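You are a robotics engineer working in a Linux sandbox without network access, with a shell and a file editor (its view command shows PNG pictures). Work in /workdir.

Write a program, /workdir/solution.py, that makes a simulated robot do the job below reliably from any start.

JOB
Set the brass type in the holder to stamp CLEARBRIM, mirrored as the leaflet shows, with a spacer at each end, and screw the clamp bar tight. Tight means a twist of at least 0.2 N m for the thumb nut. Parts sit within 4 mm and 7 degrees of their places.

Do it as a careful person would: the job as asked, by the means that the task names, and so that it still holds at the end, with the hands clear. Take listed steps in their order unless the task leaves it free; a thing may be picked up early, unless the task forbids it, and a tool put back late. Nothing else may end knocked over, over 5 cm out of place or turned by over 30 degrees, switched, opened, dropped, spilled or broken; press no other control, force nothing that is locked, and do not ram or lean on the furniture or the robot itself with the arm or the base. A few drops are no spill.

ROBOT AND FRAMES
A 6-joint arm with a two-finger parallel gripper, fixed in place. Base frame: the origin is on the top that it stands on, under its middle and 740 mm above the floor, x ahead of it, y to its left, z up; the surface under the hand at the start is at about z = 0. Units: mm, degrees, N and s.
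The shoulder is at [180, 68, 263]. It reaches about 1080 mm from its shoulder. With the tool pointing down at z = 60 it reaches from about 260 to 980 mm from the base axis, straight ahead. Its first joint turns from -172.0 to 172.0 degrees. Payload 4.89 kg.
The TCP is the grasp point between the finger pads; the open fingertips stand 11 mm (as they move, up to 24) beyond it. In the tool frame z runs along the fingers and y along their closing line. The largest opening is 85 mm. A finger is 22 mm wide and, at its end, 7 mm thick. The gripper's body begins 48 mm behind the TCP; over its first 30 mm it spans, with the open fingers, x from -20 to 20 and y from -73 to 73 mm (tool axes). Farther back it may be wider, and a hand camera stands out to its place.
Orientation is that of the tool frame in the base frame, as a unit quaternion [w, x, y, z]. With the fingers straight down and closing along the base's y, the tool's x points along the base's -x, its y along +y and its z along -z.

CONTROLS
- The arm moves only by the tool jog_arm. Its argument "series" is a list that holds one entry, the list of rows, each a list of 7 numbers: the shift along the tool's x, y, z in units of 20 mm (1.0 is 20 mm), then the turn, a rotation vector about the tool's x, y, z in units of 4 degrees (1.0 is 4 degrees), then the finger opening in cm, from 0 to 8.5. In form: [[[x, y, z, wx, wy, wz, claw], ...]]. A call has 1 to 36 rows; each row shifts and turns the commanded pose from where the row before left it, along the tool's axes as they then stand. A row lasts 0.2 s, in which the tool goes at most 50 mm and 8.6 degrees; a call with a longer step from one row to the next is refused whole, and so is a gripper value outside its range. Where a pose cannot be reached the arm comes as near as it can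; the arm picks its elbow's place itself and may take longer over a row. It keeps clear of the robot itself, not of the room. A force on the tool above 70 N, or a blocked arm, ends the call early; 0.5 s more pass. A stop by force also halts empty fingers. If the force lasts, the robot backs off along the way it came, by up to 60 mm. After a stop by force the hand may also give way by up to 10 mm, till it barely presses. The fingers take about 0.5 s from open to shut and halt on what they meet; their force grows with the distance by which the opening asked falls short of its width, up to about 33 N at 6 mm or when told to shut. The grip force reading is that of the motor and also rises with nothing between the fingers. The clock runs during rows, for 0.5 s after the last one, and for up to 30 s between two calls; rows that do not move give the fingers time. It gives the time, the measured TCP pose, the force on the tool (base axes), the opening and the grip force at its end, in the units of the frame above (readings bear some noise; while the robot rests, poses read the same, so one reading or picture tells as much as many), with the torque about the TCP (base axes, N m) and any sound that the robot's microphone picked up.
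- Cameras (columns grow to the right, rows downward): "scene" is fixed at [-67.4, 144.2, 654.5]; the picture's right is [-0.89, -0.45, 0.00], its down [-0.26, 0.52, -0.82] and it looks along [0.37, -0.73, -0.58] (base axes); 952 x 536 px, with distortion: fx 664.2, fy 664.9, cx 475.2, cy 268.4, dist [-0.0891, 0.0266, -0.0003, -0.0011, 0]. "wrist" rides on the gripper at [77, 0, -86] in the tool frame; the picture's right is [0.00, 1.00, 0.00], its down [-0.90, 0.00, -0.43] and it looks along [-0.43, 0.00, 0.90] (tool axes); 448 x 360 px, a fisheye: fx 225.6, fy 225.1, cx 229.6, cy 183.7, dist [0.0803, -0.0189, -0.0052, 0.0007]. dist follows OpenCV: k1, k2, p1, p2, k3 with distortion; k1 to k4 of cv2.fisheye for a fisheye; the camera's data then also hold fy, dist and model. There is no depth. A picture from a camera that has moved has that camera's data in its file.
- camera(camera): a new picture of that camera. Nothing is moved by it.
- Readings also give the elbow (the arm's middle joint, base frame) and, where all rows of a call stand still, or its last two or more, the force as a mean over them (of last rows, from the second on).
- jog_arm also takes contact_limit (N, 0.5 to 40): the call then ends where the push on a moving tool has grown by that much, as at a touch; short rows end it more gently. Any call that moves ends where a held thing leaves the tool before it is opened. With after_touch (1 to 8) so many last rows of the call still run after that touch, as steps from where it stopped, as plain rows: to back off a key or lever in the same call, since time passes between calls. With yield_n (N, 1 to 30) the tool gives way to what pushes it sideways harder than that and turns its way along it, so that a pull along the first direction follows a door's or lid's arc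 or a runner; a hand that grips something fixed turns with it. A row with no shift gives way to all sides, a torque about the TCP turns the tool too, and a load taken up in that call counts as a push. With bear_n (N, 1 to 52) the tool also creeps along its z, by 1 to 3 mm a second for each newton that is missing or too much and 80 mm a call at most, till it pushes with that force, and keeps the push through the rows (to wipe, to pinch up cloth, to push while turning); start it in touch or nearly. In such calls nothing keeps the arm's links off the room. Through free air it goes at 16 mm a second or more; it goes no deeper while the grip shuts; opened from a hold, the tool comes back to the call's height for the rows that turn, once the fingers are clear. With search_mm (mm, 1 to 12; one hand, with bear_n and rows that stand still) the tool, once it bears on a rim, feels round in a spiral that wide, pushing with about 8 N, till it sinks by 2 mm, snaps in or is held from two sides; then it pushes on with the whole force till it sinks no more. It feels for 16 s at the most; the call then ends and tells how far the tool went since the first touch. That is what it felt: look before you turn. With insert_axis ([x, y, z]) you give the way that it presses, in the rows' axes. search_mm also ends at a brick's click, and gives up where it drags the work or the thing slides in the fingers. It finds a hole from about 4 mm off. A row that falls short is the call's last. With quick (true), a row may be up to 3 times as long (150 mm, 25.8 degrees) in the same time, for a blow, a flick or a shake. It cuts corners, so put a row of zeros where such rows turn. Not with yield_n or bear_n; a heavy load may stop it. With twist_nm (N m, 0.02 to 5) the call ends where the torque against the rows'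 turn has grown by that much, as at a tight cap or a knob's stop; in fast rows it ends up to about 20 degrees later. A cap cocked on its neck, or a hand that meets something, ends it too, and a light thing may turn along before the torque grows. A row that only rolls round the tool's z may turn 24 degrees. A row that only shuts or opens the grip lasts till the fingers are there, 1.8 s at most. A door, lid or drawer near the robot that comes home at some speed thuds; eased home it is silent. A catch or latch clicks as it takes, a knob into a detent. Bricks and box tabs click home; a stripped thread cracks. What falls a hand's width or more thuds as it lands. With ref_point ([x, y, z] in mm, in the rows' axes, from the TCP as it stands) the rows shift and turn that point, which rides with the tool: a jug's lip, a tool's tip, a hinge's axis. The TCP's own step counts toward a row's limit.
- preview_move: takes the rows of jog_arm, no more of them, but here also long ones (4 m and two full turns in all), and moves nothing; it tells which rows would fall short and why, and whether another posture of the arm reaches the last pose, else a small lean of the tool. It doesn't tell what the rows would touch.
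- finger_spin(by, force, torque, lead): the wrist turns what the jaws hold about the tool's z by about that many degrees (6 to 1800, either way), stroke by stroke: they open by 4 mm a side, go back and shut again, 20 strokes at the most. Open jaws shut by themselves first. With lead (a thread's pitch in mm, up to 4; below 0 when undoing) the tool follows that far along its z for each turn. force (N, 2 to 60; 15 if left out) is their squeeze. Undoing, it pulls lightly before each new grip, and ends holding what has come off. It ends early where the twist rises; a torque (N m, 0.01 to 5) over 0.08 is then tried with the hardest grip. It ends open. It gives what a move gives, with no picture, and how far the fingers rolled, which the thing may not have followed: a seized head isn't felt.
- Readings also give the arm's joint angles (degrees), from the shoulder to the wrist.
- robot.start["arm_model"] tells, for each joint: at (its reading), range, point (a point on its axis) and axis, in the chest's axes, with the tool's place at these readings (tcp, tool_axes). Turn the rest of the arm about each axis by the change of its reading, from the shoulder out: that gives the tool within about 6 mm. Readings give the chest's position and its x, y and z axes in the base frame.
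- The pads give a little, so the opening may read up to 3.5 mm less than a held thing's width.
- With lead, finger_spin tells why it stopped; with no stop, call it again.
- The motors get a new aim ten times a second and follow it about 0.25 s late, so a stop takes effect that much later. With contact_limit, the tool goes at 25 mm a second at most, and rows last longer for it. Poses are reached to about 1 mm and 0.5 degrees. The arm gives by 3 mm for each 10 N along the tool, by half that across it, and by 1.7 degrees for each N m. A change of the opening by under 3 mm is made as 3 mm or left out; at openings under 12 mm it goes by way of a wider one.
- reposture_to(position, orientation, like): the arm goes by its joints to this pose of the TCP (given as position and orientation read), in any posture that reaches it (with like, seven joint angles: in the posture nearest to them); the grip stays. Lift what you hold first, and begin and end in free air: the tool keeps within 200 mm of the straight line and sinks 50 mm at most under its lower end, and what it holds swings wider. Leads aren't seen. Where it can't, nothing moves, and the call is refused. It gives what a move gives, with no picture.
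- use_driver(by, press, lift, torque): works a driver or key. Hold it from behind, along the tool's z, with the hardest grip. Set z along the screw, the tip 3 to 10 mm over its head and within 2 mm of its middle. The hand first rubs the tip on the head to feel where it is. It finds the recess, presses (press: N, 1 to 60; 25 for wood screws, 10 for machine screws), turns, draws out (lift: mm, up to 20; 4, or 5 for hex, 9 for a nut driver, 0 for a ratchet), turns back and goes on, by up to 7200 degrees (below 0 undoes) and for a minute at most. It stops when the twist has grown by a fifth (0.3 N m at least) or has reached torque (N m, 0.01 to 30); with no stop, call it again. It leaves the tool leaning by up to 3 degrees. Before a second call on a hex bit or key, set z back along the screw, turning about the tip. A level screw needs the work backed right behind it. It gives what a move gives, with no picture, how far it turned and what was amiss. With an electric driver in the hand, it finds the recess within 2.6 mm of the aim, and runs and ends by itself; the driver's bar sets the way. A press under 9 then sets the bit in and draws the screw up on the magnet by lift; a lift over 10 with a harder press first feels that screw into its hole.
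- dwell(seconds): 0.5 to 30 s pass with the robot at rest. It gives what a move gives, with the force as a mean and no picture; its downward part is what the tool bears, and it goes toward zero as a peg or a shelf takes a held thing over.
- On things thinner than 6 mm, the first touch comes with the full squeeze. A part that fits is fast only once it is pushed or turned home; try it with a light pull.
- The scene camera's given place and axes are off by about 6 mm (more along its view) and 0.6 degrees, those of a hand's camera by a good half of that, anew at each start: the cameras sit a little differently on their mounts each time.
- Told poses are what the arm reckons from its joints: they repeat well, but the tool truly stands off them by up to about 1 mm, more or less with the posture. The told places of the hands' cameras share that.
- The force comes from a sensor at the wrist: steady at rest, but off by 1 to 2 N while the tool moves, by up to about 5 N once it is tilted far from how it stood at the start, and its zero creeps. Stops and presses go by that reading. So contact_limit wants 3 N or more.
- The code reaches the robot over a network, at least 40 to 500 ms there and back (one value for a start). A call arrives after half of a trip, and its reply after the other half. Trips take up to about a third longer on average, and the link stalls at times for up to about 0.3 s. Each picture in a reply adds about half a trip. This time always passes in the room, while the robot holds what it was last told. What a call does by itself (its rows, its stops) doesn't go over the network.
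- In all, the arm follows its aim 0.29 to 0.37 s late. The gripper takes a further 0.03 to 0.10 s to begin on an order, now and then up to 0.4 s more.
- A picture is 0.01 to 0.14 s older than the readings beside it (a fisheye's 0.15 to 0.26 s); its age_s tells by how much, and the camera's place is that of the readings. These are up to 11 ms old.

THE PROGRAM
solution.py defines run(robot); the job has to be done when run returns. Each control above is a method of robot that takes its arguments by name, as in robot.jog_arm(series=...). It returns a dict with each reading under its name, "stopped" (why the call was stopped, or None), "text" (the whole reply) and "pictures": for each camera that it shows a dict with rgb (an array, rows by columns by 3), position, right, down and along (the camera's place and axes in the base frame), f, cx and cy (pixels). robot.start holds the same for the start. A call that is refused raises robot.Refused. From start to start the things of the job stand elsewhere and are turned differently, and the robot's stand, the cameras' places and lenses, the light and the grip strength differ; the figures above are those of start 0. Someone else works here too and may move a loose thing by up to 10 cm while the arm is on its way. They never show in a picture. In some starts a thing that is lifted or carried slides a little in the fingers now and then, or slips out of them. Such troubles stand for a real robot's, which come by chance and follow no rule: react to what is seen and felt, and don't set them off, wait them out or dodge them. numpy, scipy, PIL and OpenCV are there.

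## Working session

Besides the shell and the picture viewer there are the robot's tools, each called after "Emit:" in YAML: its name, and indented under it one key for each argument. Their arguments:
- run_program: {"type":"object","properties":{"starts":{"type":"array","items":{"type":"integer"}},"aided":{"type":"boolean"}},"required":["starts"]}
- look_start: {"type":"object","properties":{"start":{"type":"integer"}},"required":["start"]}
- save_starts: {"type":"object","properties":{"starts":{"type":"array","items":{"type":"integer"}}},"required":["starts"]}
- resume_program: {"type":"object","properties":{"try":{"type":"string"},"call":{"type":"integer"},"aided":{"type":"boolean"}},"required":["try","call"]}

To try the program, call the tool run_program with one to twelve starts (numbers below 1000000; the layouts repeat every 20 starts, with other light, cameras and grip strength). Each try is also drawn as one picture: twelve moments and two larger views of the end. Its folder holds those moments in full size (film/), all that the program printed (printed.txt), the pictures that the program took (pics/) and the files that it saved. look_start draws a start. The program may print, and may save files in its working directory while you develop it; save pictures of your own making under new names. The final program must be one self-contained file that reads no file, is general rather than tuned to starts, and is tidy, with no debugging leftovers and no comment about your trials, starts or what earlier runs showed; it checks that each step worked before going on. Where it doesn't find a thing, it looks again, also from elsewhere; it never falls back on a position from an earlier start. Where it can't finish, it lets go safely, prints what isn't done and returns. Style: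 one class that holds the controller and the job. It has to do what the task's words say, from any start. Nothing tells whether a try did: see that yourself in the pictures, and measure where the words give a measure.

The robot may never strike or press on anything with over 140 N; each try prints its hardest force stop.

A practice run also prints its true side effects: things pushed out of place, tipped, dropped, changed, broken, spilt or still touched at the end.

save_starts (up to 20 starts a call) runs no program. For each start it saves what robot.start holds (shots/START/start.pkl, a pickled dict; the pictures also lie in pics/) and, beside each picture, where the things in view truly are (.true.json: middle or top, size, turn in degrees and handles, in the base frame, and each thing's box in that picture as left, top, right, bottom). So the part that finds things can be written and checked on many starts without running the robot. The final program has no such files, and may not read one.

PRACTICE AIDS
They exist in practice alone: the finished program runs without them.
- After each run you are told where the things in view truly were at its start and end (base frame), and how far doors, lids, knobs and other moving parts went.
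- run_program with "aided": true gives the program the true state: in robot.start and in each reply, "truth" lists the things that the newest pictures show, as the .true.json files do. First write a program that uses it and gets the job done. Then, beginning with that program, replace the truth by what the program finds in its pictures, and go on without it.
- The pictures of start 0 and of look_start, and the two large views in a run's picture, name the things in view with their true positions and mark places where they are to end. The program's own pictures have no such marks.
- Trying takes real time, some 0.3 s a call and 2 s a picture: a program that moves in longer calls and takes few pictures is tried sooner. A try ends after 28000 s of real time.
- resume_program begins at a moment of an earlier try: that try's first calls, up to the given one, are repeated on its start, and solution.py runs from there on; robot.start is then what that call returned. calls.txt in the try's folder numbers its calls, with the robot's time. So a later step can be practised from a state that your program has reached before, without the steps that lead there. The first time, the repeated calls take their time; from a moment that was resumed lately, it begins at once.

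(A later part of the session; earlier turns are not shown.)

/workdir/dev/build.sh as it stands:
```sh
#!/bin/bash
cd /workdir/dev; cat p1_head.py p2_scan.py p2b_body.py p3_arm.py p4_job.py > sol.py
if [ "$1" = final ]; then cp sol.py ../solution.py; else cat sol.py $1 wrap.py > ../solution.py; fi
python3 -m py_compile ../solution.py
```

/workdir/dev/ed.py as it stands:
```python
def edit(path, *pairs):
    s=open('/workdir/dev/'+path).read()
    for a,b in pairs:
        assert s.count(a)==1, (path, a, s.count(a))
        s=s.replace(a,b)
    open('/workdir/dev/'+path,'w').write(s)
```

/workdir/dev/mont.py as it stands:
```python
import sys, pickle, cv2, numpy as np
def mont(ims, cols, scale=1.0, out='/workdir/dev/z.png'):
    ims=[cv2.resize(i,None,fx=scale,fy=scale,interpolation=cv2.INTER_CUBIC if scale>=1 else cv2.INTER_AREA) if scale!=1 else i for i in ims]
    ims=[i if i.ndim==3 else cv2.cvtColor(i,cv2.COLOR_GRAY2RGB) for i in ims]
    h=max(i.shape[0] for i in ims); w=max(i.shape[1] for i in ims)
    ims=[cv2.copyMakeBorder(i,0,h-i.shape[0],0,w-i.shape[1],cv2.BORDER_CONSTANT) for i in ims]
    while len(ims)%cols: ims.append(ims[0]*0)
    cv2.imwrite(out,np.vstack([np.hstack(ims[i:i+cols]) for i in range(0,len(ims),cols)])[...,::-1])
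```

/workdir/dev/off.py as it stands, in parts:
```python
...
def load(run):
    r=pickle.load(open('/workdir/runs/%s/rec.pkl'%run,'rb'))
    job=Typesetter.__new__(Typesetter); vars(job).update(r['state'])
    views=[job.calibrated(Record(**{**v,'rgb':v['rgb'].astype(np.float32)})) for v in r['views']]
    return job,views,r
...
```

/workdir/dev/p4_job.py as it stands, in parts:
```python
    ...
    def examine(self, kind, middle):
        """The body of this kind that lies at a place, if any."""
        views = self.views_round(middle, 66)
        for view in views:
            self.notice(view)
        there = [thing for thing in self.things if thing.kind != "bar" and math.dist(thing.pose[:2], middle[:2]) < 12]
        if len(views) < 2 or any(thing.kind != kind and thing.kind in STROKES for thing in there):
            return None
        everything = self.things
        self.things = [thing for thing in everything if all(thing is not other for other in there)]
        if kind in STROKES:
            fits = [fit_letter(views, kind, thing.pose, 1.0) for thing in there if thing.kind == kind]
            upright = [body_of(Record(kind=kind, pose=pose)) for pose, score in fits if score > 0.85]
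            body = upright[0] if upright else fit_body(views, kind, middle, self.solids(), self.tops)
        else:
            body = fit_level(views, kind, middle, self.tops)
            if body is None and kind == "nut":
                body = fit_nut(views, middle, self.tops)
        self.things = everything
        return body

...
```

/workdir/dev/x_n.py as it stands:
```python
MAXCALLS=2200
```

```bash
cd /workdir/runs; cut -c1-330 033_start108/log.txt | head -60; ls 033_start108/pics
```

```text
> bartest [] 
   #1 preview every row is in reach
   #2 jog_arm t=1344 [572.3, -215.0, 124.8] F [-0.6, -0.1, -1.1] Tz -0.02 gap 40.8  
   #3 jog_arm t=1347 [600.8, -247.7, 124.9] F [-0.3, -0.7, -0.9] Tz -0.03 gap 40.8  
   #4 view 0
> press_bar [<bar [ 600.12 -215.64   14.6   180.05]>] 
   #5 jog_arm t=1349 [600.8, -247.5, 124.7] F [-0.4, -0.5, -0.8] Tz -0.03 gap 13.6  
   #6 jog_arm t=1351 [510.5, -211.3, 80.2] F [-0.7, -0.5, -0.9] Tz 0.0 gap 13.6  
> touch_down [26.60] 
   #7 jog_arm{'contact_limit': 5} t=1354 [510.1, -211.0, 56.5] F [-1.3, -0.4, 0.6] Tz -0.03 gap 13.6 stopped in row 9: the force on the tool changed by as much as was aske {'stopped in row 9': "the force on the tool changed by as much as was asked; the commanded pose now lies on the row's line, as far along as the tool got"}
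   #8 jog_arm{'contact_limit': 3} t=1355 [510.0, -211.4, 56.5] F [-0.9, -0.2, 0.3] Tz -0.03 gap 13.6 stopped in row 4: the force on the tool changed by as much as was aske {'stopped in row 4': "the force on the tool changed by as much as was asked; the commanded pose now lies on the row's line, as far along as the tool got"}
< touch_down 5.90 
> bear_down [12] 
   #9 jog_arm{'bear_n': 12, 'search_mm': 3} t=1373 [511.0, -209.3, 56.0] F [-1.4, -4.8, 5.6] Tz -0.04 gap 13.9  {'the tool went since the first touch': [0.5, 2.0, -0.4]}
< bear_down None 
   #10 jog_arm t=1374 [511.2, -207.3, 76.7] F [-0.4, -0.8, -0.9] Tz -0.02 gap 13.6  
   #11 jog_arm t=1376 [690.2, -211.7, 79.5] F [0.1, -0.5, -1.0] Tz -0.02 gap 13.6  
> touch_down [26.60] 
   #12 jog_arm{'contact_limit': 5} t=1378 [690.4, -211.6, 72.0] F [-1.2, -0.4, 0.2] Tz -0.02 gap 13.6 stopped in row 5: the force on the tool changed by as much as was aske {'stopped in row 5': "the force on the tool changed by as much as was asked; the commanded pose now lies on the row's line, as far along as the tool got"}
   #13 jog_arm{'contact_limit': 3} t=1380 [690.4, -211.6, 72.0] F [-1.1, -0.5, 0.2] Tz -0.02 gap 13.6 stopped in row 5: the force on the tool changed by as much as was aske {'stopped in row 5': "the force on the tool changed by as much as was asked; the commanded pose now lies on the row's line, as far along as the tool got"}
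< touch_down 21.40 
> bear_down [12] 
   #14 jog_arm{'bear_n': 12, 'search_mm': 3} t=1386 [689.5, -212.4, 50.4] F [-0.7, -0.7, 0.6] Tz -0.01 gap 13.6 stopped in row 5: it sank and bears again, or is held from two sides;  {'the tool went since the first touch': [-1.4, -1.0, -21.7], 'stopped in row 5': 'it sank and bears again, or is held from two sides; the commanded
< bear_down None 
   #15 jog_arm t=1387 [689.3, -212.3, 79.1] F [-0.5, -0.7, -1.1] Tz -0.03 gap 13.6  
   #16 jog_arm t=1389 [509.9, -211.9, 78.3] F [-0.7, -0.6, -1.1] Tz -0.02 gap 13.6  
> touch_down [26.60] 
   #17 jog_arm{'contact_limit': 5} t=1392 [510.4, -212.2, 53.7] F [-0.7, -1.1, -0.3] Tz 0.0 gap 13.6  
   #18 jog_arm{'contact_limit': 3} t=1395 [510.4, -212.4, 50.2] F [-1.0, -0.3, -0.1] Tz -0.01 gap 13.6 stopped in row 11: the force on the tool changed by as much as was ask {'stopped in row 11': "the force on the tool changed by as much as was asked; the commanded pose now lies on the row's line, as far along as the tool got"}
   #19 jog_arm{'contact_limit': 3} t=1397 [509.9, -212.1, 50.3] F [-0.7, -0.2, -0.3] Tz 0.0 gap 13.6 stopped in row 5: the force on the tool changed by as much as was aske {'stopped in row 5': "the force on the tool changed by as much as was asked; the commanded pose now lies on the row's line, as far along as the tool got"}
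< touch_down -0.30 
   #20 jog_arm t=1399 [509.7, -212.0, 79.7] F [-0.5, -0.1, -1.6] Tz -0.03 gap 13.6  
   #21 jog_arm t=1401 [690.2, -211.2, 79.1] F [-1.1, -0.8, -0.8] Tz -0.01 gap 13.6  
> touch_down [26.60] 
   #22 jog_arm{'contact_limit': 5} t=1404 [690.5, -211.7, 53.7] F [-0.7, 0.7, -0.4] Tz -0.02 gap 13.6  
   #23 jog_arm{'contact_limit': 3} t=1407 [690.4, -211.7, 50.5] F [-0.4, -0.8, 0.1] Tz 0.01 gap 13.6 stopped in row 11: the force on the tool changed by as much as was ask {'stopped in row 11': "the force on the tool changed by as much as was asked; the commanded pose now lies on the row's line, as far along as the tool got"}
   #24 jog_arm{'contact_limit': 3} t=1409 [690.3, -211.7, 50.5] F [-0.6, -0.5, -0.1] Tz 0.0 gap 13.6 stopped in row 5: the force on the tool changed by as much as was aske {'stopped in row 5': "the force on the tool changed by as much as was asked; the commanded pose now lies on the row's line, as far along as the tool got"}
< touch_down -0.10 
   #25 jog_arm t=1410 [690.0, -211.4, 79.0] F [-0.7, -0.5, -0.9] Tz -0.02 gap 13.6  
   #26 jog_arm t=1411 [690.2, -211.1, 79.5] F [-0.5, -0.1, -0.8] Tz -0.04 gap 39.6  
   #27 view 1
< press_bar None 
   #28 preview every row is in reach
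   #29 jog_arm t=1414 [690.3, -211.4, 124.8] F [-0.5, -0.4, -1.8] Tz -0.03 gap 39.6  
   #30 jog_arm t=1415 [599.9, -247.3, 124.5] F [-0.5, 0.1, -1.0] Tz 0.0 gap 39.6  
   #31 view 2
< bartest None 
holder [ 600.13 -230.64    0.6   180.05] mount [ 1.94  5.13  4.93 -0.11 -0.19 -0.17] bias [-1.5   0.34  0.16] at [ 76.89   0.05 -85.1 ] cpu 1.138046468
820_wrist.json
820_wrist.png
844_wrist.json
844_wrist.png
848_wrist.json
848_wrist.png
```

```bash
cd /workdir/runs; for r in 108 110 114; do echo "=== $r"; grep -v -E "^(> parts|< parts)" 032_start$r/log.txt > /tmp/l; n=$(grep -n "did not reach the slot" /tmp/l | head -1 | cut -d: -f1); sed -n "$((n-32)),$((n))p" /tmp/l | grep -v -E "^(< check_hold|> check_hold|< take|< lose|> lose|< carry)" | cut -c1-135; done
```

```text
=== 108
   #642 preview every row is in reach
< choose_grip <spacer [ 822.   -133.08    0.6   358.07] 180 [ 818.   -132.95   12.1 ] 5.75> 
> grasp [<spacer [ 822.   -133.08    0.6   178.07] 1.00> <spacer [ 822.   -133.08    0.6   358.07] 180 [ 818.   -132.95   12.1 ] 5.75> 
   #643 jog_arm t=1127 [818.4, -132.9, 79.0] F [-0.4, -0.5, -0.4] Tz 0.01 gap 27.5  
   #644 jog_arm{'contact_limit': 5} t=1131 [817.4, -132.7, 35.5] F [0.1, 0.5, -0.6] Tz -0.04 gap 27.5  
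   #645 jog_arm t=1133 [817.5, -132.7, 35.7] F [0.0, 0.5, 0.1] Tz -0.02 gap 21.2  
   #646 view 128
   #647 jog_arm t=1135 [817.5, -132.5, 41.3] F [-1.2, -0.1, -1.5] Tz -0.01 gap 21.2  
< grasp None [-4.61  0.   10.78]
> carry [[ 688.37 -165.16   18.4   180.05] 31.00] 
   #648 jog_arm t=1136 [817.5, -132.4, 65.8] F [0.2, -0.2, -1.1] Tz -0.03 gap 21.2  
   #649 jog_arm t=1142 [692.8, -165.0, 66.1] F [0.1, -0.3, 0.0] Tz -0.03 gap 21.2  
   #650 view 129
> carry [[ 688.44 -238.66   18.4   180.05] 31.00] 
   #651 jog_arm t=1144 [693.1, -239.2, 66.6] F [-0.5, -0.5, -0.8] Tz 0.0 gap 21.2  
   #652 view 130
   #653 jog_arm{'contact_limit': 3} t=1148 [688.6, -238.6, 65.6] F [0.9, 0.3, -0.7] Tz 0.0 gap 21.2 stopped in row 13: the force on the
   #654 jog_arm{'contact_limit': 3} t=1150 [688.4, -238.9, 66.3] F [1.5, -0.2, -0.7] Tz 0.02 gap 21.2 stopped in row 5: the force on th
   #655 jog_arm t=1151 [688.6, -238.9, 66.2] F [0.7, -0.1, -0.6] Tz 0.02 gap 21.2  
> touch_down [29.18] 
   #656 jog_arm{'contact_limit': 5} t=1153 [688.9, -238.6, 56.3] F [-0.3, -0.4, 1.3] Tz 0.0 gap 21.2  
   #657 jog_arm{'contact_limit': 3} t=1154 [688.9, -238.6, 56.3] F [0.0, -0.6, 0.7] Tz 0.0 gap 21.2 stopped in row 5: the force on the 
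< touch_down 3.12 
!! Mishap: the spacer did not reach the slot's floor
=== 110
> find [E [ 896.83 -144.96    0.5    37.8 ]] 
< find <E [ 896.78 -145.12    0.5    37.85] 0.97> 
> choose_grip [<E [ 896.78 -145.12    0.5    37.85] 0.97> [ 562.87 -190.97   18.3   180.05]] 
   #245 preview every row is in reach
< choose_grip <E [ 896.78 -145.12    0.5    37.85] 0 [ 893.62 -147.58   12.  ] 5.75> 
> grasp [<E [ 896.78 -145.12    0.5    37.85] 0.97> <E [ 896.78 -145.12    0.5    37.85] 0 [ 893.62 -147.58   12.  ] 5.75> [ 893.62 -14
   #246 jog_arm t=411 [894.0, -147.7, 78.5] F [-0.4, 0.0, 0.2] Tz 0.0 gap 27.9  
   #247 jog_arm{'contact_limit': 5} t=415 [893.4, -147.1, 34.5] F [-0.2, 0.2, 0.2] Tz 0.0 gap 27.9  
   #248 jog_arm t=416 [893.4, -147.1, 34.7] F [-0.3, 0.2, 0.5] Tz 0.01 gap 21.2  
   #249 view 51
   #250 jog_arm t=418 [893.3, -147.1, 40.8] F [0.2, -0.2, -1.1] Tz -0.01 gap 21.2  
< grasp None [-3.98 -0.   10.08]
> carry [[ 566.81 -115.96   18.3   180.05] 46.00] 
   #251 jog_arm t=419 [893.3, -147.8, 80.3] F [-0.9, -0.1, -0.9] Tz -0.02 gap 21.2  
   #252 jog_arm t=424 [571.1, -116.0, 79.9] F [0.2, -0.1, -0.5] Tz 0.0 gap 21.2  
   #253 view 52
> carry [[ 566.87 -189.46   18.3   180.05] 31.00] 
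   #254 jog_arm t=426 [570.3, -189.0, 65.9] F [-0.4, 0.4, -0.2] Tz 0.0 gap 21.2  
   #255 view 53
> touch_down [28.38] 
   #256 jog_arm{'contact_limit': 5} t=428 [570.4, -189.4, 55.1] F [0.1, 0.4, -0.7] Tz 0.01 gap 21.2  
   #257 jog_arm{'contact_limit': 3} t=429 [570.4, -189.4, 54.8] F [-0.1, 0.3, 0.2] Tz 0.0 gap 21.2 stopped in row 4: the force on the t
< touch_down 2.42 
!! Mishap: the E did not reach the slot's floor
=== 114
> choose_grip [<spacer [ 580.29 -101.22    0.2   -70.72] 1.00> [ 463.02 -239.92   18.    179.99]] 
   #355 preview every row is in reach
< choose_grip <spacer [ 580.29 -101.22    0.2   109.28] 180 [ 581.61 -105.     11.7 ] 5.75> 
> grasp [<spacer [ 580.29 -101.22    0.2   -70.72] 1.00> <spacer [ 580.29 -101.22    0.2   109.28] 180 [ 581.61 -105.     11.7 ] 5.75> 
   #356 jog_arm t=631 [581.8, -105.3, 78.9] F [-0.2, -0.6, 0.2] Tz 0.03 gap 28.1  
   #357 jog_arm{'contact_limit': 5} t=635 [582.3, -105.2, 35.6] F [-0.4, -1.1, 0.2] Tz 0.04 gap 28.1  
   #358 jog_arm t=636 [582.4, -105.2, 35.8] F [-0.3, -1.1, 1.2] Tz 0.04 gap 21.1  
   #359 view 72
   #360 jog_arm t=638 [582.2, -105.3, 41.3] F [-0.5, -0.8, -0.2] Tz 0.0 gap 21.1  
< grasp None [-4.79  0.   11.57]
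> carry [[ 467.03 -164.92   18.    179.99] 31.00] 
   #361 jog_arm t=639 [582.0, -105.3, 67.0] F [-0.9, -0.6, -0.5] Tz 0.01 gap 21.1  
   #362 jog_arm t=646 [474.0, -162.5, 66.8] F [-0.3, -0.6, 0.2] Tz 0.04 gap 21.1  
   #363 jog_arm t=647 [471.1, -164.3, 66.6] F [-0.4, -0.5, -0.1] Tz 0.04 gap 21.1  
   #364 view 73
> carry [[ 467.02 -238.42   18.    179.99] 31.00] 
   #365 jog_arm t=649 [470.7, -238.3, 67.0] F [-0.6, -0.3, -0.1] Tz 0.03 gap 21.1  
   #366 view 74
> touch_down [29.57] 
   #367 jog_arm{'contact_limit': 5} t=651 [470.9, -237.9, 56.2] F [-0.8, -0.7, 1.0] Tz 0.04 gap 21.1 stopped in row 4: the force on the
   #368 jog_arm{'contact_limit': 3} t=652 [471.5, -238.7, 56.0] F [-0.4, -0.2, 1.2] Tz 0.04 gap 21.1  
   #369 jog_arm{'contact_limit': 3} t=654 [471.5, -238.7, 56.0] F [-0.5, -0.4, 1.0] Tz 0.03 gap 21.1 stopped in row 4: the force on the
< touch_down 2.43 
!! Mishap: the spacer did not reach the slot's floor
```

```bash
cd /workdir/dev; cat off.py; cat > t24.py <<'E'
import pickle, numpy as np, cv2, sys
sys.path.insert(0,'.')
rows=[]
for r,vs in (('108',(128,129,130)),('110',(51,52,53)),('114',(72,73,74))):
    rec=pickle.load(open(f'/workdir/runs/032_start{r}/rec.pkl','rb'))
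    rows.append(np.hstack([cv2.resize(rec['views'][v]['rgb'][170:310,150:310],None,fx=3,fy=3,interpolation=cv2.INTER_CUBIC) for v in vs]))
cv2.imwrite('z.png',np.vstack(rows)[...,::-1])
E
python3 t24.py
```

```text
import sys,pickle,json,glob,importlib.util,numpy as np
sys.path.insert(0,'/workdir/dev')
np.set_printoptions(suppress=True,precision=2,linewidth=220)
import sol
from sol import *
from mont import mont
def load(run):
    r=pickle.load(open('/workdir/runs/%s/rec.pkl'%run,'rb'))
    job=Typesetter.__new__(Typesetter); vars(job).update(r['state'])
    views=[job.calibrated(Record(**{**v,'rgb':v['rgb'].astype(np.float32)})) for v in r['views']]
    return job,views,r
def truth(start):
    out={}
    for cam in ('scene','wrist'):
        for t in json.load(open('/workdir/shots/%d/pics/000_%s.true.json'%(start%20,cam)))['things']:
            n=t['name']; k={'end spacer':'spacer','thumb nut':'nut','clamp bar':'bar'}.get(n, n[7].upper() if n.startswith('letter') else None)
            if k and 'centre' in t: out[(k,tuple(t['centre']))]=Record(kind=k,pose=np.array([*t['centre'][:2],0,t['yaw']]))
    return list(out.values())
def recal(run):
    job,views,r=load(run)
    raw=[Record(**{**v,'rgb':v['rgb'].astype(np.float32)}) for v in r['views']]
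    job.mount=np.zeros(6); job.holder=job.holder+[4,-4,0,0.7]
    sc=job.fit_mount(raw[2:8])
    return job,[job.calibrated(v) for v in raw],sc
```

View /workdir/dev/z.png

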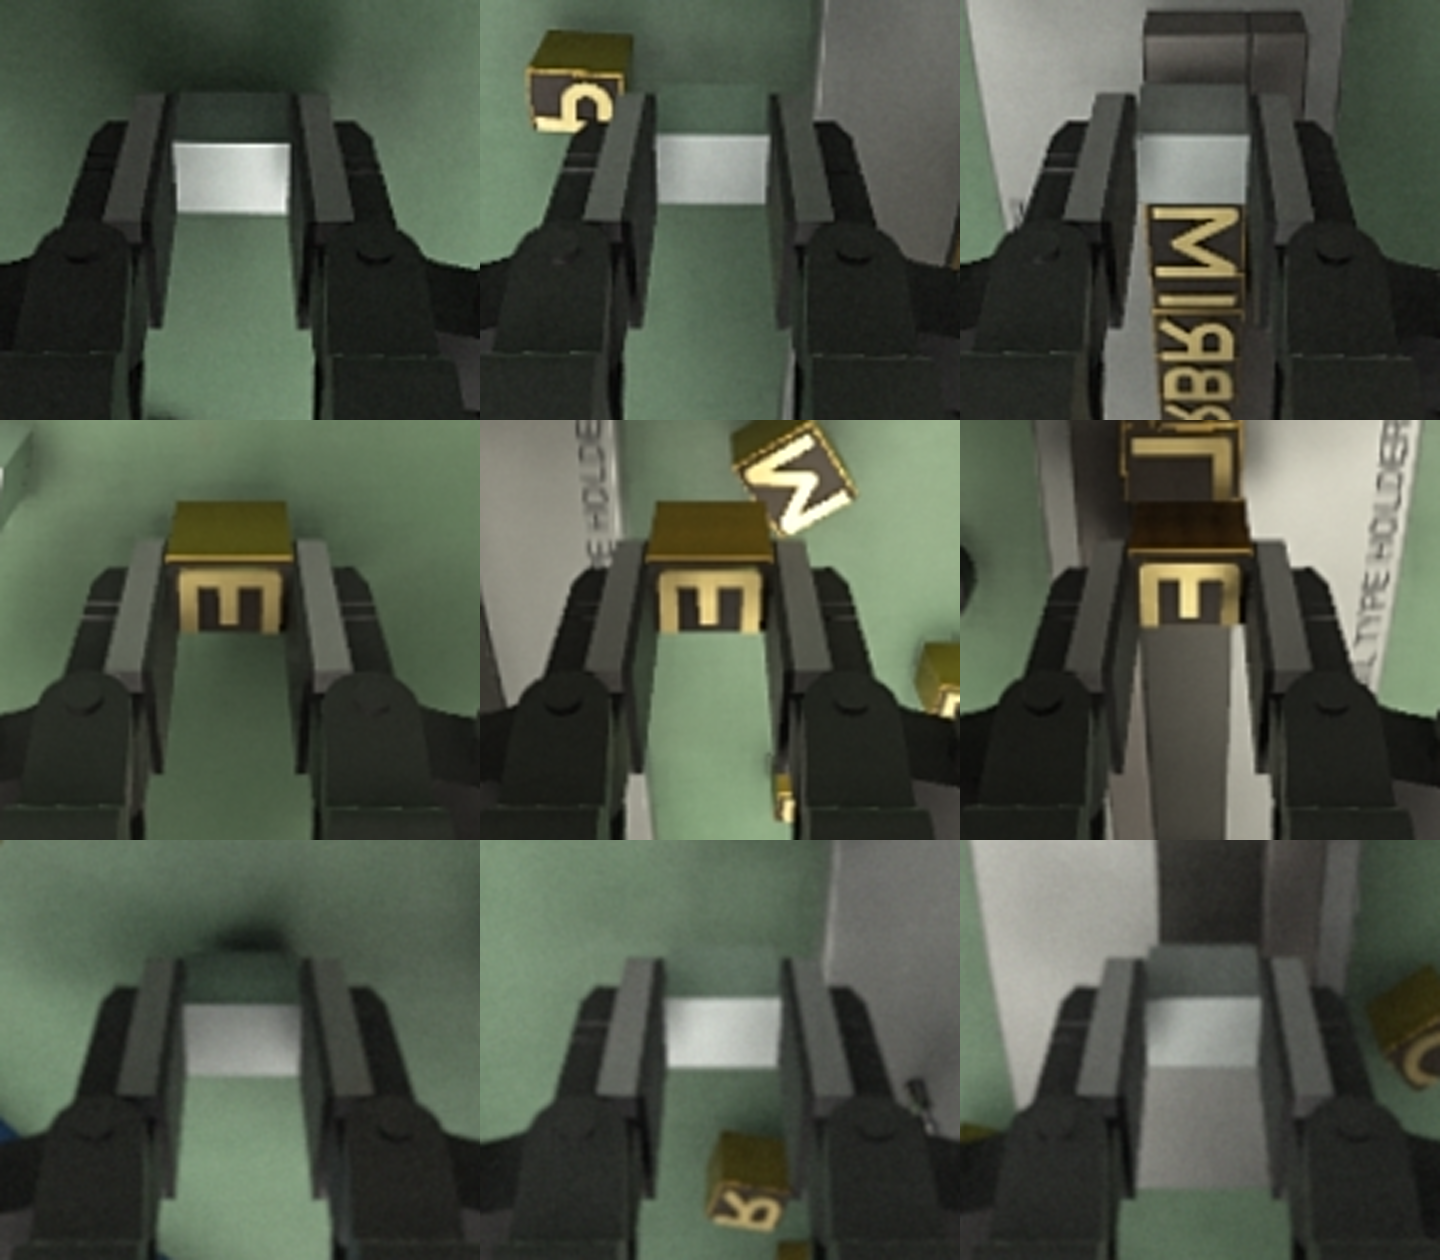

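```bash
cd /workdir/runs; grep -v -E "^(> parts|< parts)" 032_start113/log.txt > /tmp/l; n=$(grep -n "missing A" /tmp/l | head -1 | cut -d: -f1); m=$(grep -n "> set_piece \[<A" /tmp/l | head -1 | cut -d: -f1);  sed -n "$m,$((n+25))p" /tmp/l | grep -v -E "jog_arm|preview|< lose" | cut -c1-170 | head -120
```

```text
> set_piece [<A [ 481.01 -289.66   18.1   180.06]>] 
> take [<A [ 481.01 -289.66   18.1   180.06]>] 
> find [A [ 481.01 -289.66   18.1   180.06]] 
> lose [A [ 481.01 -289.66   18.1   180.06]] 
> retrieve [] 
> hunt [A [ 481.01 -289.66   18.1 ]] 
   #188 view 37
> candidates [V A] 
< candidates [] 
   #191 view 38
> candidates [V A] 
< candidates [[ 580.5  -438.42   16.  ]] 
> examine [A [ 580.5  -438.42   16.  ]] 
> views_round [[ 580.5  -438.42   16.  ] 66] 
   #196 view 39
   #201 view 40
   #205 view 41
   #209 view 42
   #213 view 43
   #217 view 44
   #221 view 45
   #225 view 46
< views_round [V V V V V V V V] 
< examine None 
  truth letter a type [583.0, -453.0, 12.0] 8.0 tilt 0 [0.0, 23.0]
   #230 view 47
> candidates [V A] 
< candidates [[ 584.37 -452.64   11.8 ]] 
   #233 view 48
> candidates [V A] 
< candidates [[ 584.37 -452.64   11.8 ]] 
   #236 view 49
> candidates [V A] 
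< candidates [[ 584.37 -452.64   11.8 ]] 
   #239 view 50
> candidates [V A] 
< candidates [[ 584.29 -452.39   11.8 ]] 
   #243 view 51
> candidates [V A] 
< candidates [[ 584.29 -452.39   11.8 ]] 
   #247 view 52
> candidates [V A] 
< candidates [[ 584.29 -452.39   11.8 ]] 
   #251 view 53
> candidates [V A] 
< candidates [[ 584.29 -452.39   11.8 ]] 
   #255 view 54
> candidates [V A] 
< candidates [[ 584.29 -452.39   11.8 ]] 
   #258 view 55
> candidates [V A] 
< candidates [[ 584.29 -452.39   11.8 ]] 
   #261 view 56
> candidates [V A] 
< candidates [[ 584.29 -452.39   11.8 ]] 
   #264 view 57
> candidates [V A] 
< candidates [[ 584.29 -452.39   11.8 ]] 
   #267 view 58
> candidates [V A] 
< candidates [[ 584.29 -452.39   11.8 ]] 
   #271 view 59
> candidates [V A] 
< candidates [[ 584.29 -452.39   11.8 ]] 
   #274 view 60
> candidates [V A] 
< candidates [[ 584.29 -452.39   11.8 ]] 
   #277 view 61
> candidates [V A] 
< candidates [[ 584.29 -452.39   11.8 ]] 
< hunt None 
!! Mishap: the missing A was not found
> let_go [] 
< let_go None 
> advance [] 
> check_row [[<spacer [ 414.01 -289.74   18.1   180.06]> <C [ 431.01 -289.72   18.1   180.06]> <L [ 447.51 -289.7    18.1   180.06]> <E [ 463.01 -289.68   18.1   180.06]>
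> first_amiss [[<spacer [ 414.01 -289.74   18.1   180.06]> <C [ 431.01 -289.72   18.1   180.06]> <L [ 447.51 -289.7    18.1   180.06]> <E [ 463.01 -289.68   18.1   180.06
   #282 view 62
< first_amiss None 
< check_row None 
> set_piece [<A [ 481.01 -289.66   18.1   180.06]>] 
> take [<A [ 481.01 -289.66   18.1   180.06]>] 
> find [A [ 481.01 -289.66   18.1   180.06]] 
< find <A [ 584.29 -452.39    0.3     7.59] 0.98> 
> choose_grip [<A [ 584.29 -452.39    0.3     7.59] 0.98> [ 481.01 -289.66   18.1   180.06]] 
< choose_grip <A [ 584.29 -452.39    0.3     7.59] 0 [ 582.31 -452.66   11.8 ] 6.57> 
> look_at [<A [ 584.29 -452.39    0.3     7.59] 0.98>] 
   #288 view 63
```

```bash
cd /workdir/runs; grep -v -E "^(> parts|< parts)" 032_start114/log.txt > /tmp/l; m=$(grep -n "> set_piece" /tmp/l | head -1 | cut -d: -f1); n=$(grep -n "did not reach" /tmp/l | head -1 | cut -d: -f1);  sed -n "$m,$n p" /tmp/l | grep -E "^(!!|< (choose_|examine|find|way_out)|> (lift|drag|put_aside|grasp)|  truth|   #[0-9]+ jog_arm\{)" | cut -c1-190 | head -70
```

```text
< find <spacer [ 707.77 -286.21    0.2   134.  ] 1.00> 
< choose_grip None 
< examine <spacer [ 708.16 -286.69    9.68] up [0. 0. 1.]> 
  truth end spacer [708.0, -287.0, 10.0] -46.0 tilt 0 [0.0, 19.0]
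< choose_roll <spacer [ 713.7  -292.46    5.88] -46.17 -15 -15.00 33 [ 8.  -0.   5.7] -4.25> 
> lift [<spacer [ 708.16 -286.69    9.68] up [0. 0. 1.]> <spacer [ 713.7  -292.46    5.88] -46.17 -15 -15.00 33 [ 8.  -0.   5.7] -4.25>] 
   #111 jog_arm{'contact_limit': 5} t=210 [718.7, -297.5, 33.3] F [0.1, -0.6, 1.0] Tz 0.01 gap 32.9 stopped in row 20: the force on the tool changed by as much as was ask {'stopped in row 20
   #112 jog_arm{'contact_limit': 3} t=211 [718.5, -297.6, 33.3] F [0.8, -0.3, 1.3] Tz -0.02 gap 33.1 stopped in row 5: the force on the tool changed by as much as was aske {'stopped in row 5
!! Mishap: the fingers did not get round the spacer
< examine <spacer [ 708.18 -286.5     9.4 ] up [0. 0. 1.]> 
  truth end spacer [708.0, -287.0, 10.0] -46.0 tilt 0 [0.0, 19.0]
< choose_roll <spacer [ 713.72 -292.28    5.88] -46.23 -15 -15.00 33 [ 8.   -0.    5.98] 11.75> 
> lift [<spacer [ 708.18 -286.5     9.4 ] up [0. 0. 1.]> <spacer [ 713.72 -292.28    5.88] -46.23 -15 -15.00 33 [ 8.   -0.    5.98] 11.75>] 
   #160 jog_arm{'contact_limit': 5} t=298 [718.9, -297.7, 33.3] F [0.1, -0.8, 1.0] Tz 0.0 gap 32.9 stopped in row 20: the force on the tool changed by as much as was ask {'stopped in row 20'
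   #161 jog_arm{'contact_limit': 3} t=299 [718.9, -297.6, 33.2] F [-0.2, -0.6, 0.8] Tz -0.01 gap 32.9 stopped in row 3: the force on the tool changed by as much as was aske {'stopped in row 
!! Mishap: the fingers did not get round the spacer
< examine <spacer [ 708.04 -286.81    9.43] up [0. 0. 1.]> 
  truth end spacer [708.0, -287.0, 10.0] -46.0 tilt 0 [0.0, 19.0]
< choose_roll <spacer [ 713.61 -292.56    5.88] -45.95 -15 -15.00 27 [ 8.   -0.    5.95] 12.75> 
> lift [<spacer [ 708.04 -286.81    9.43] up [0. 0. 1.]> <spacer [ 713.61 -292.56    5.88] -45.95 -15 -15.00 27 [ 8.   -0.    5.95] 12.75>] 
   #209 jog_arm{'contact_limit': 5} t=384 [718.2, -297.8, 34.0] F [-0.1, -0.5, 0.6] Tz 0.0 gap 26.8 stopped in row 20: the force on the tool changed by as much as was ask {'stopped in row 20
   #210 jog_arm{'contact_limit': 3} t=386 [718.2, -297.8, 34.0] F [-0.1, -0.5, 1.1] Tz -0.01 gap 26.8 stopped in row 5: the force on the tool changed by as much as was aske {'stopped in row 
!! Mishap: the fingers did not get round the spacer
< examine <spacer [ 708.06 -286.93    9.41] up [0. 0. 1.]> 
  truth end spacer [708.0, -287.0, 10.0] -46.0 tilt 0 [0.0, 19.0]
> drag [<spacer [ 708.06 -286.93    9.41] up [0. 0. 1.]>] 
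< way_out [ -0. -18.   0.] 
   #257 jog_arm{'contact_limit': 5} t=464 [708.1, -289.9, 46.4] F [-0.1, -0.2, 0.4] Tz 0.03 gap 0.0  
   #258 jog_arm{'contact_limit': 3} t=467 [707.9, -289.9, 42.5] F [-0.3, -0.3, 0.7] Tz 0.04 gap 0.0 stopped in row 12: the force on the tool changed by as much as was ask {'stopped in row 12
   #259 jog_arm{'contact_limit': 3} t=468 [707.9, -289.9, 42.5] F [-0.2, 0.1, 1.0] Tz 0.03 gap 0.0 stopped in row 5: the force on the tool changed by as much as was aske {'stopped in row 5':
   #261 jog_arm{'contact_limit': 20} t=472 [708.8, -308.2, 42.5] F [-0.6, 1.5, 3.9] Tz 0.01 gap 0.0  
< examine <spacer [ 708.88 -304.83    9.55] up [0. 0. 1.]> 
  truth end spacer [709.0, -305.0, 10.0] -46.0 tilt 0 [0.0, 19.0]
< choose_roll <spacer [ 708.88 -304.83    4.4 ] -45.78 0 0.00 33 [0.   0.   4.35] -7.10> 
> lift [<spacer [ 708.88 -304.83    9.55] up [0. 0. 1.]> <spacer [ 708.88 -304.83    4.4 ] -45.78 0 0.00 33 [0.   0.   4.35] -7.10>] 
   #309 jog_arm{'contact_limit': 5} t=554 [708.5, -304.7, 28.3] F [-0.4, -0.5, 0.7] Tz 0.04 gap 32.9  
> put_aside [] 
   #316 jog_arm{'contact_limit': 5} t=570 [579.6, -100.6, 32.4] F [-0.6, -0.6, 0.7] Tz 0.05 gap 21.1  
   #317 jog_arm{'contact_limit': 3} t=573 [579.7, -100.5, 28.2] F [-0.8, -0.7, 0.9] Tz 0.03 gap 21.1 stopped in row 12: the force on the tool changed by as much as was ask {'stopped in row 1
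   #318 jog_arm{'contact_limit': 3} t=574 [579.7, -100.5, 28.2] F [-0.5, -0.6, 0.9] Tz 0.04 gap 21.1 stopped in row 3: the force on the tool changed by as much as was aske {'stopped in row 3
< examine <spacer [ 579.63 -101.22    9.47] up [0. 0. 1.]> 
  truth end spacer [580.0, -101.0, 10.0] 110.0 tilt 0 [0.0, 19.0]
< find <spacer [ 579.65 -101.14    0.2   -69.76] 1.00> 
< choose_grip <spacer [ 579.65 -101.14    0.2   -69.76] 0 [578.26 -97.39  11.7 ] 6.52> 
< find <spacer [ 580.29 -101.22    0.2   -70.72] 1.00> 
< choose_grip <spacer [ 580.29 -101.22    0.2   109.28] 180 [ 581.61 -105.     11.7 ] 5.75> 
> grasp [<spacer [ 580.29 -101.22    0.2   -70.72] 1.00> <spacer [ 580.29 -101.22    0.2   109.28] 180 [ 581.61 -105.     11.7 ] 5.75> [ 581.61 -105.     55.  ]] 
   #357 jog_arm{'contact_limit': 5} t=635 [582.3, -105.2, 35.6] F [-0.4, -1.1, 0.2] Tz 0.04 gap 28.1  
   #367 jog_arm{'contact_limit': 5} t=651 [470.9, -237.9, 56.2] F [-0.8, -0.7, 1.0] Tz 0.04 gap 21.1 stopped in row 4: the force on the tool changed by as much as was aske {'stopped in row 4
   #368 jog_arm{'contact_limit': 3} t=652 [471.5, -238.7, 56.0] F [-0.4, -0.2, 1.2] Tz 0.04 gap 21.1  
   #369 jog_arm{'contact_limit': 3} t=654 [471.5, -238.7, 56.0] F [-0.5, -0.4, 1.0] Tz 0.03 gap 21.1 stopped in row 4: the force on the tool changed by as much as was aske {'stopped in row 4
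!! Mishap: the spacer did not reach the slot's floor
```

```bash
cd /workdir/dev; python3 - <<'E'
from ed import edit
edit('p4_job.py',
('''        there = [thing for thing in self.things if thing.kind != "bar" and math.dist(thing.pose[:2], middle[:2]) < 12]
''','''        there = [thing for thing in self.things if thing.kind != "bar"
                 and math.dist(thing.pose[:2], middle[:2]) < (15 if thing.kind == kind else 12)]
'''))
E
./build.sh x_n.py; awk 'length>120' sol.py
```

```text
(no output)
```

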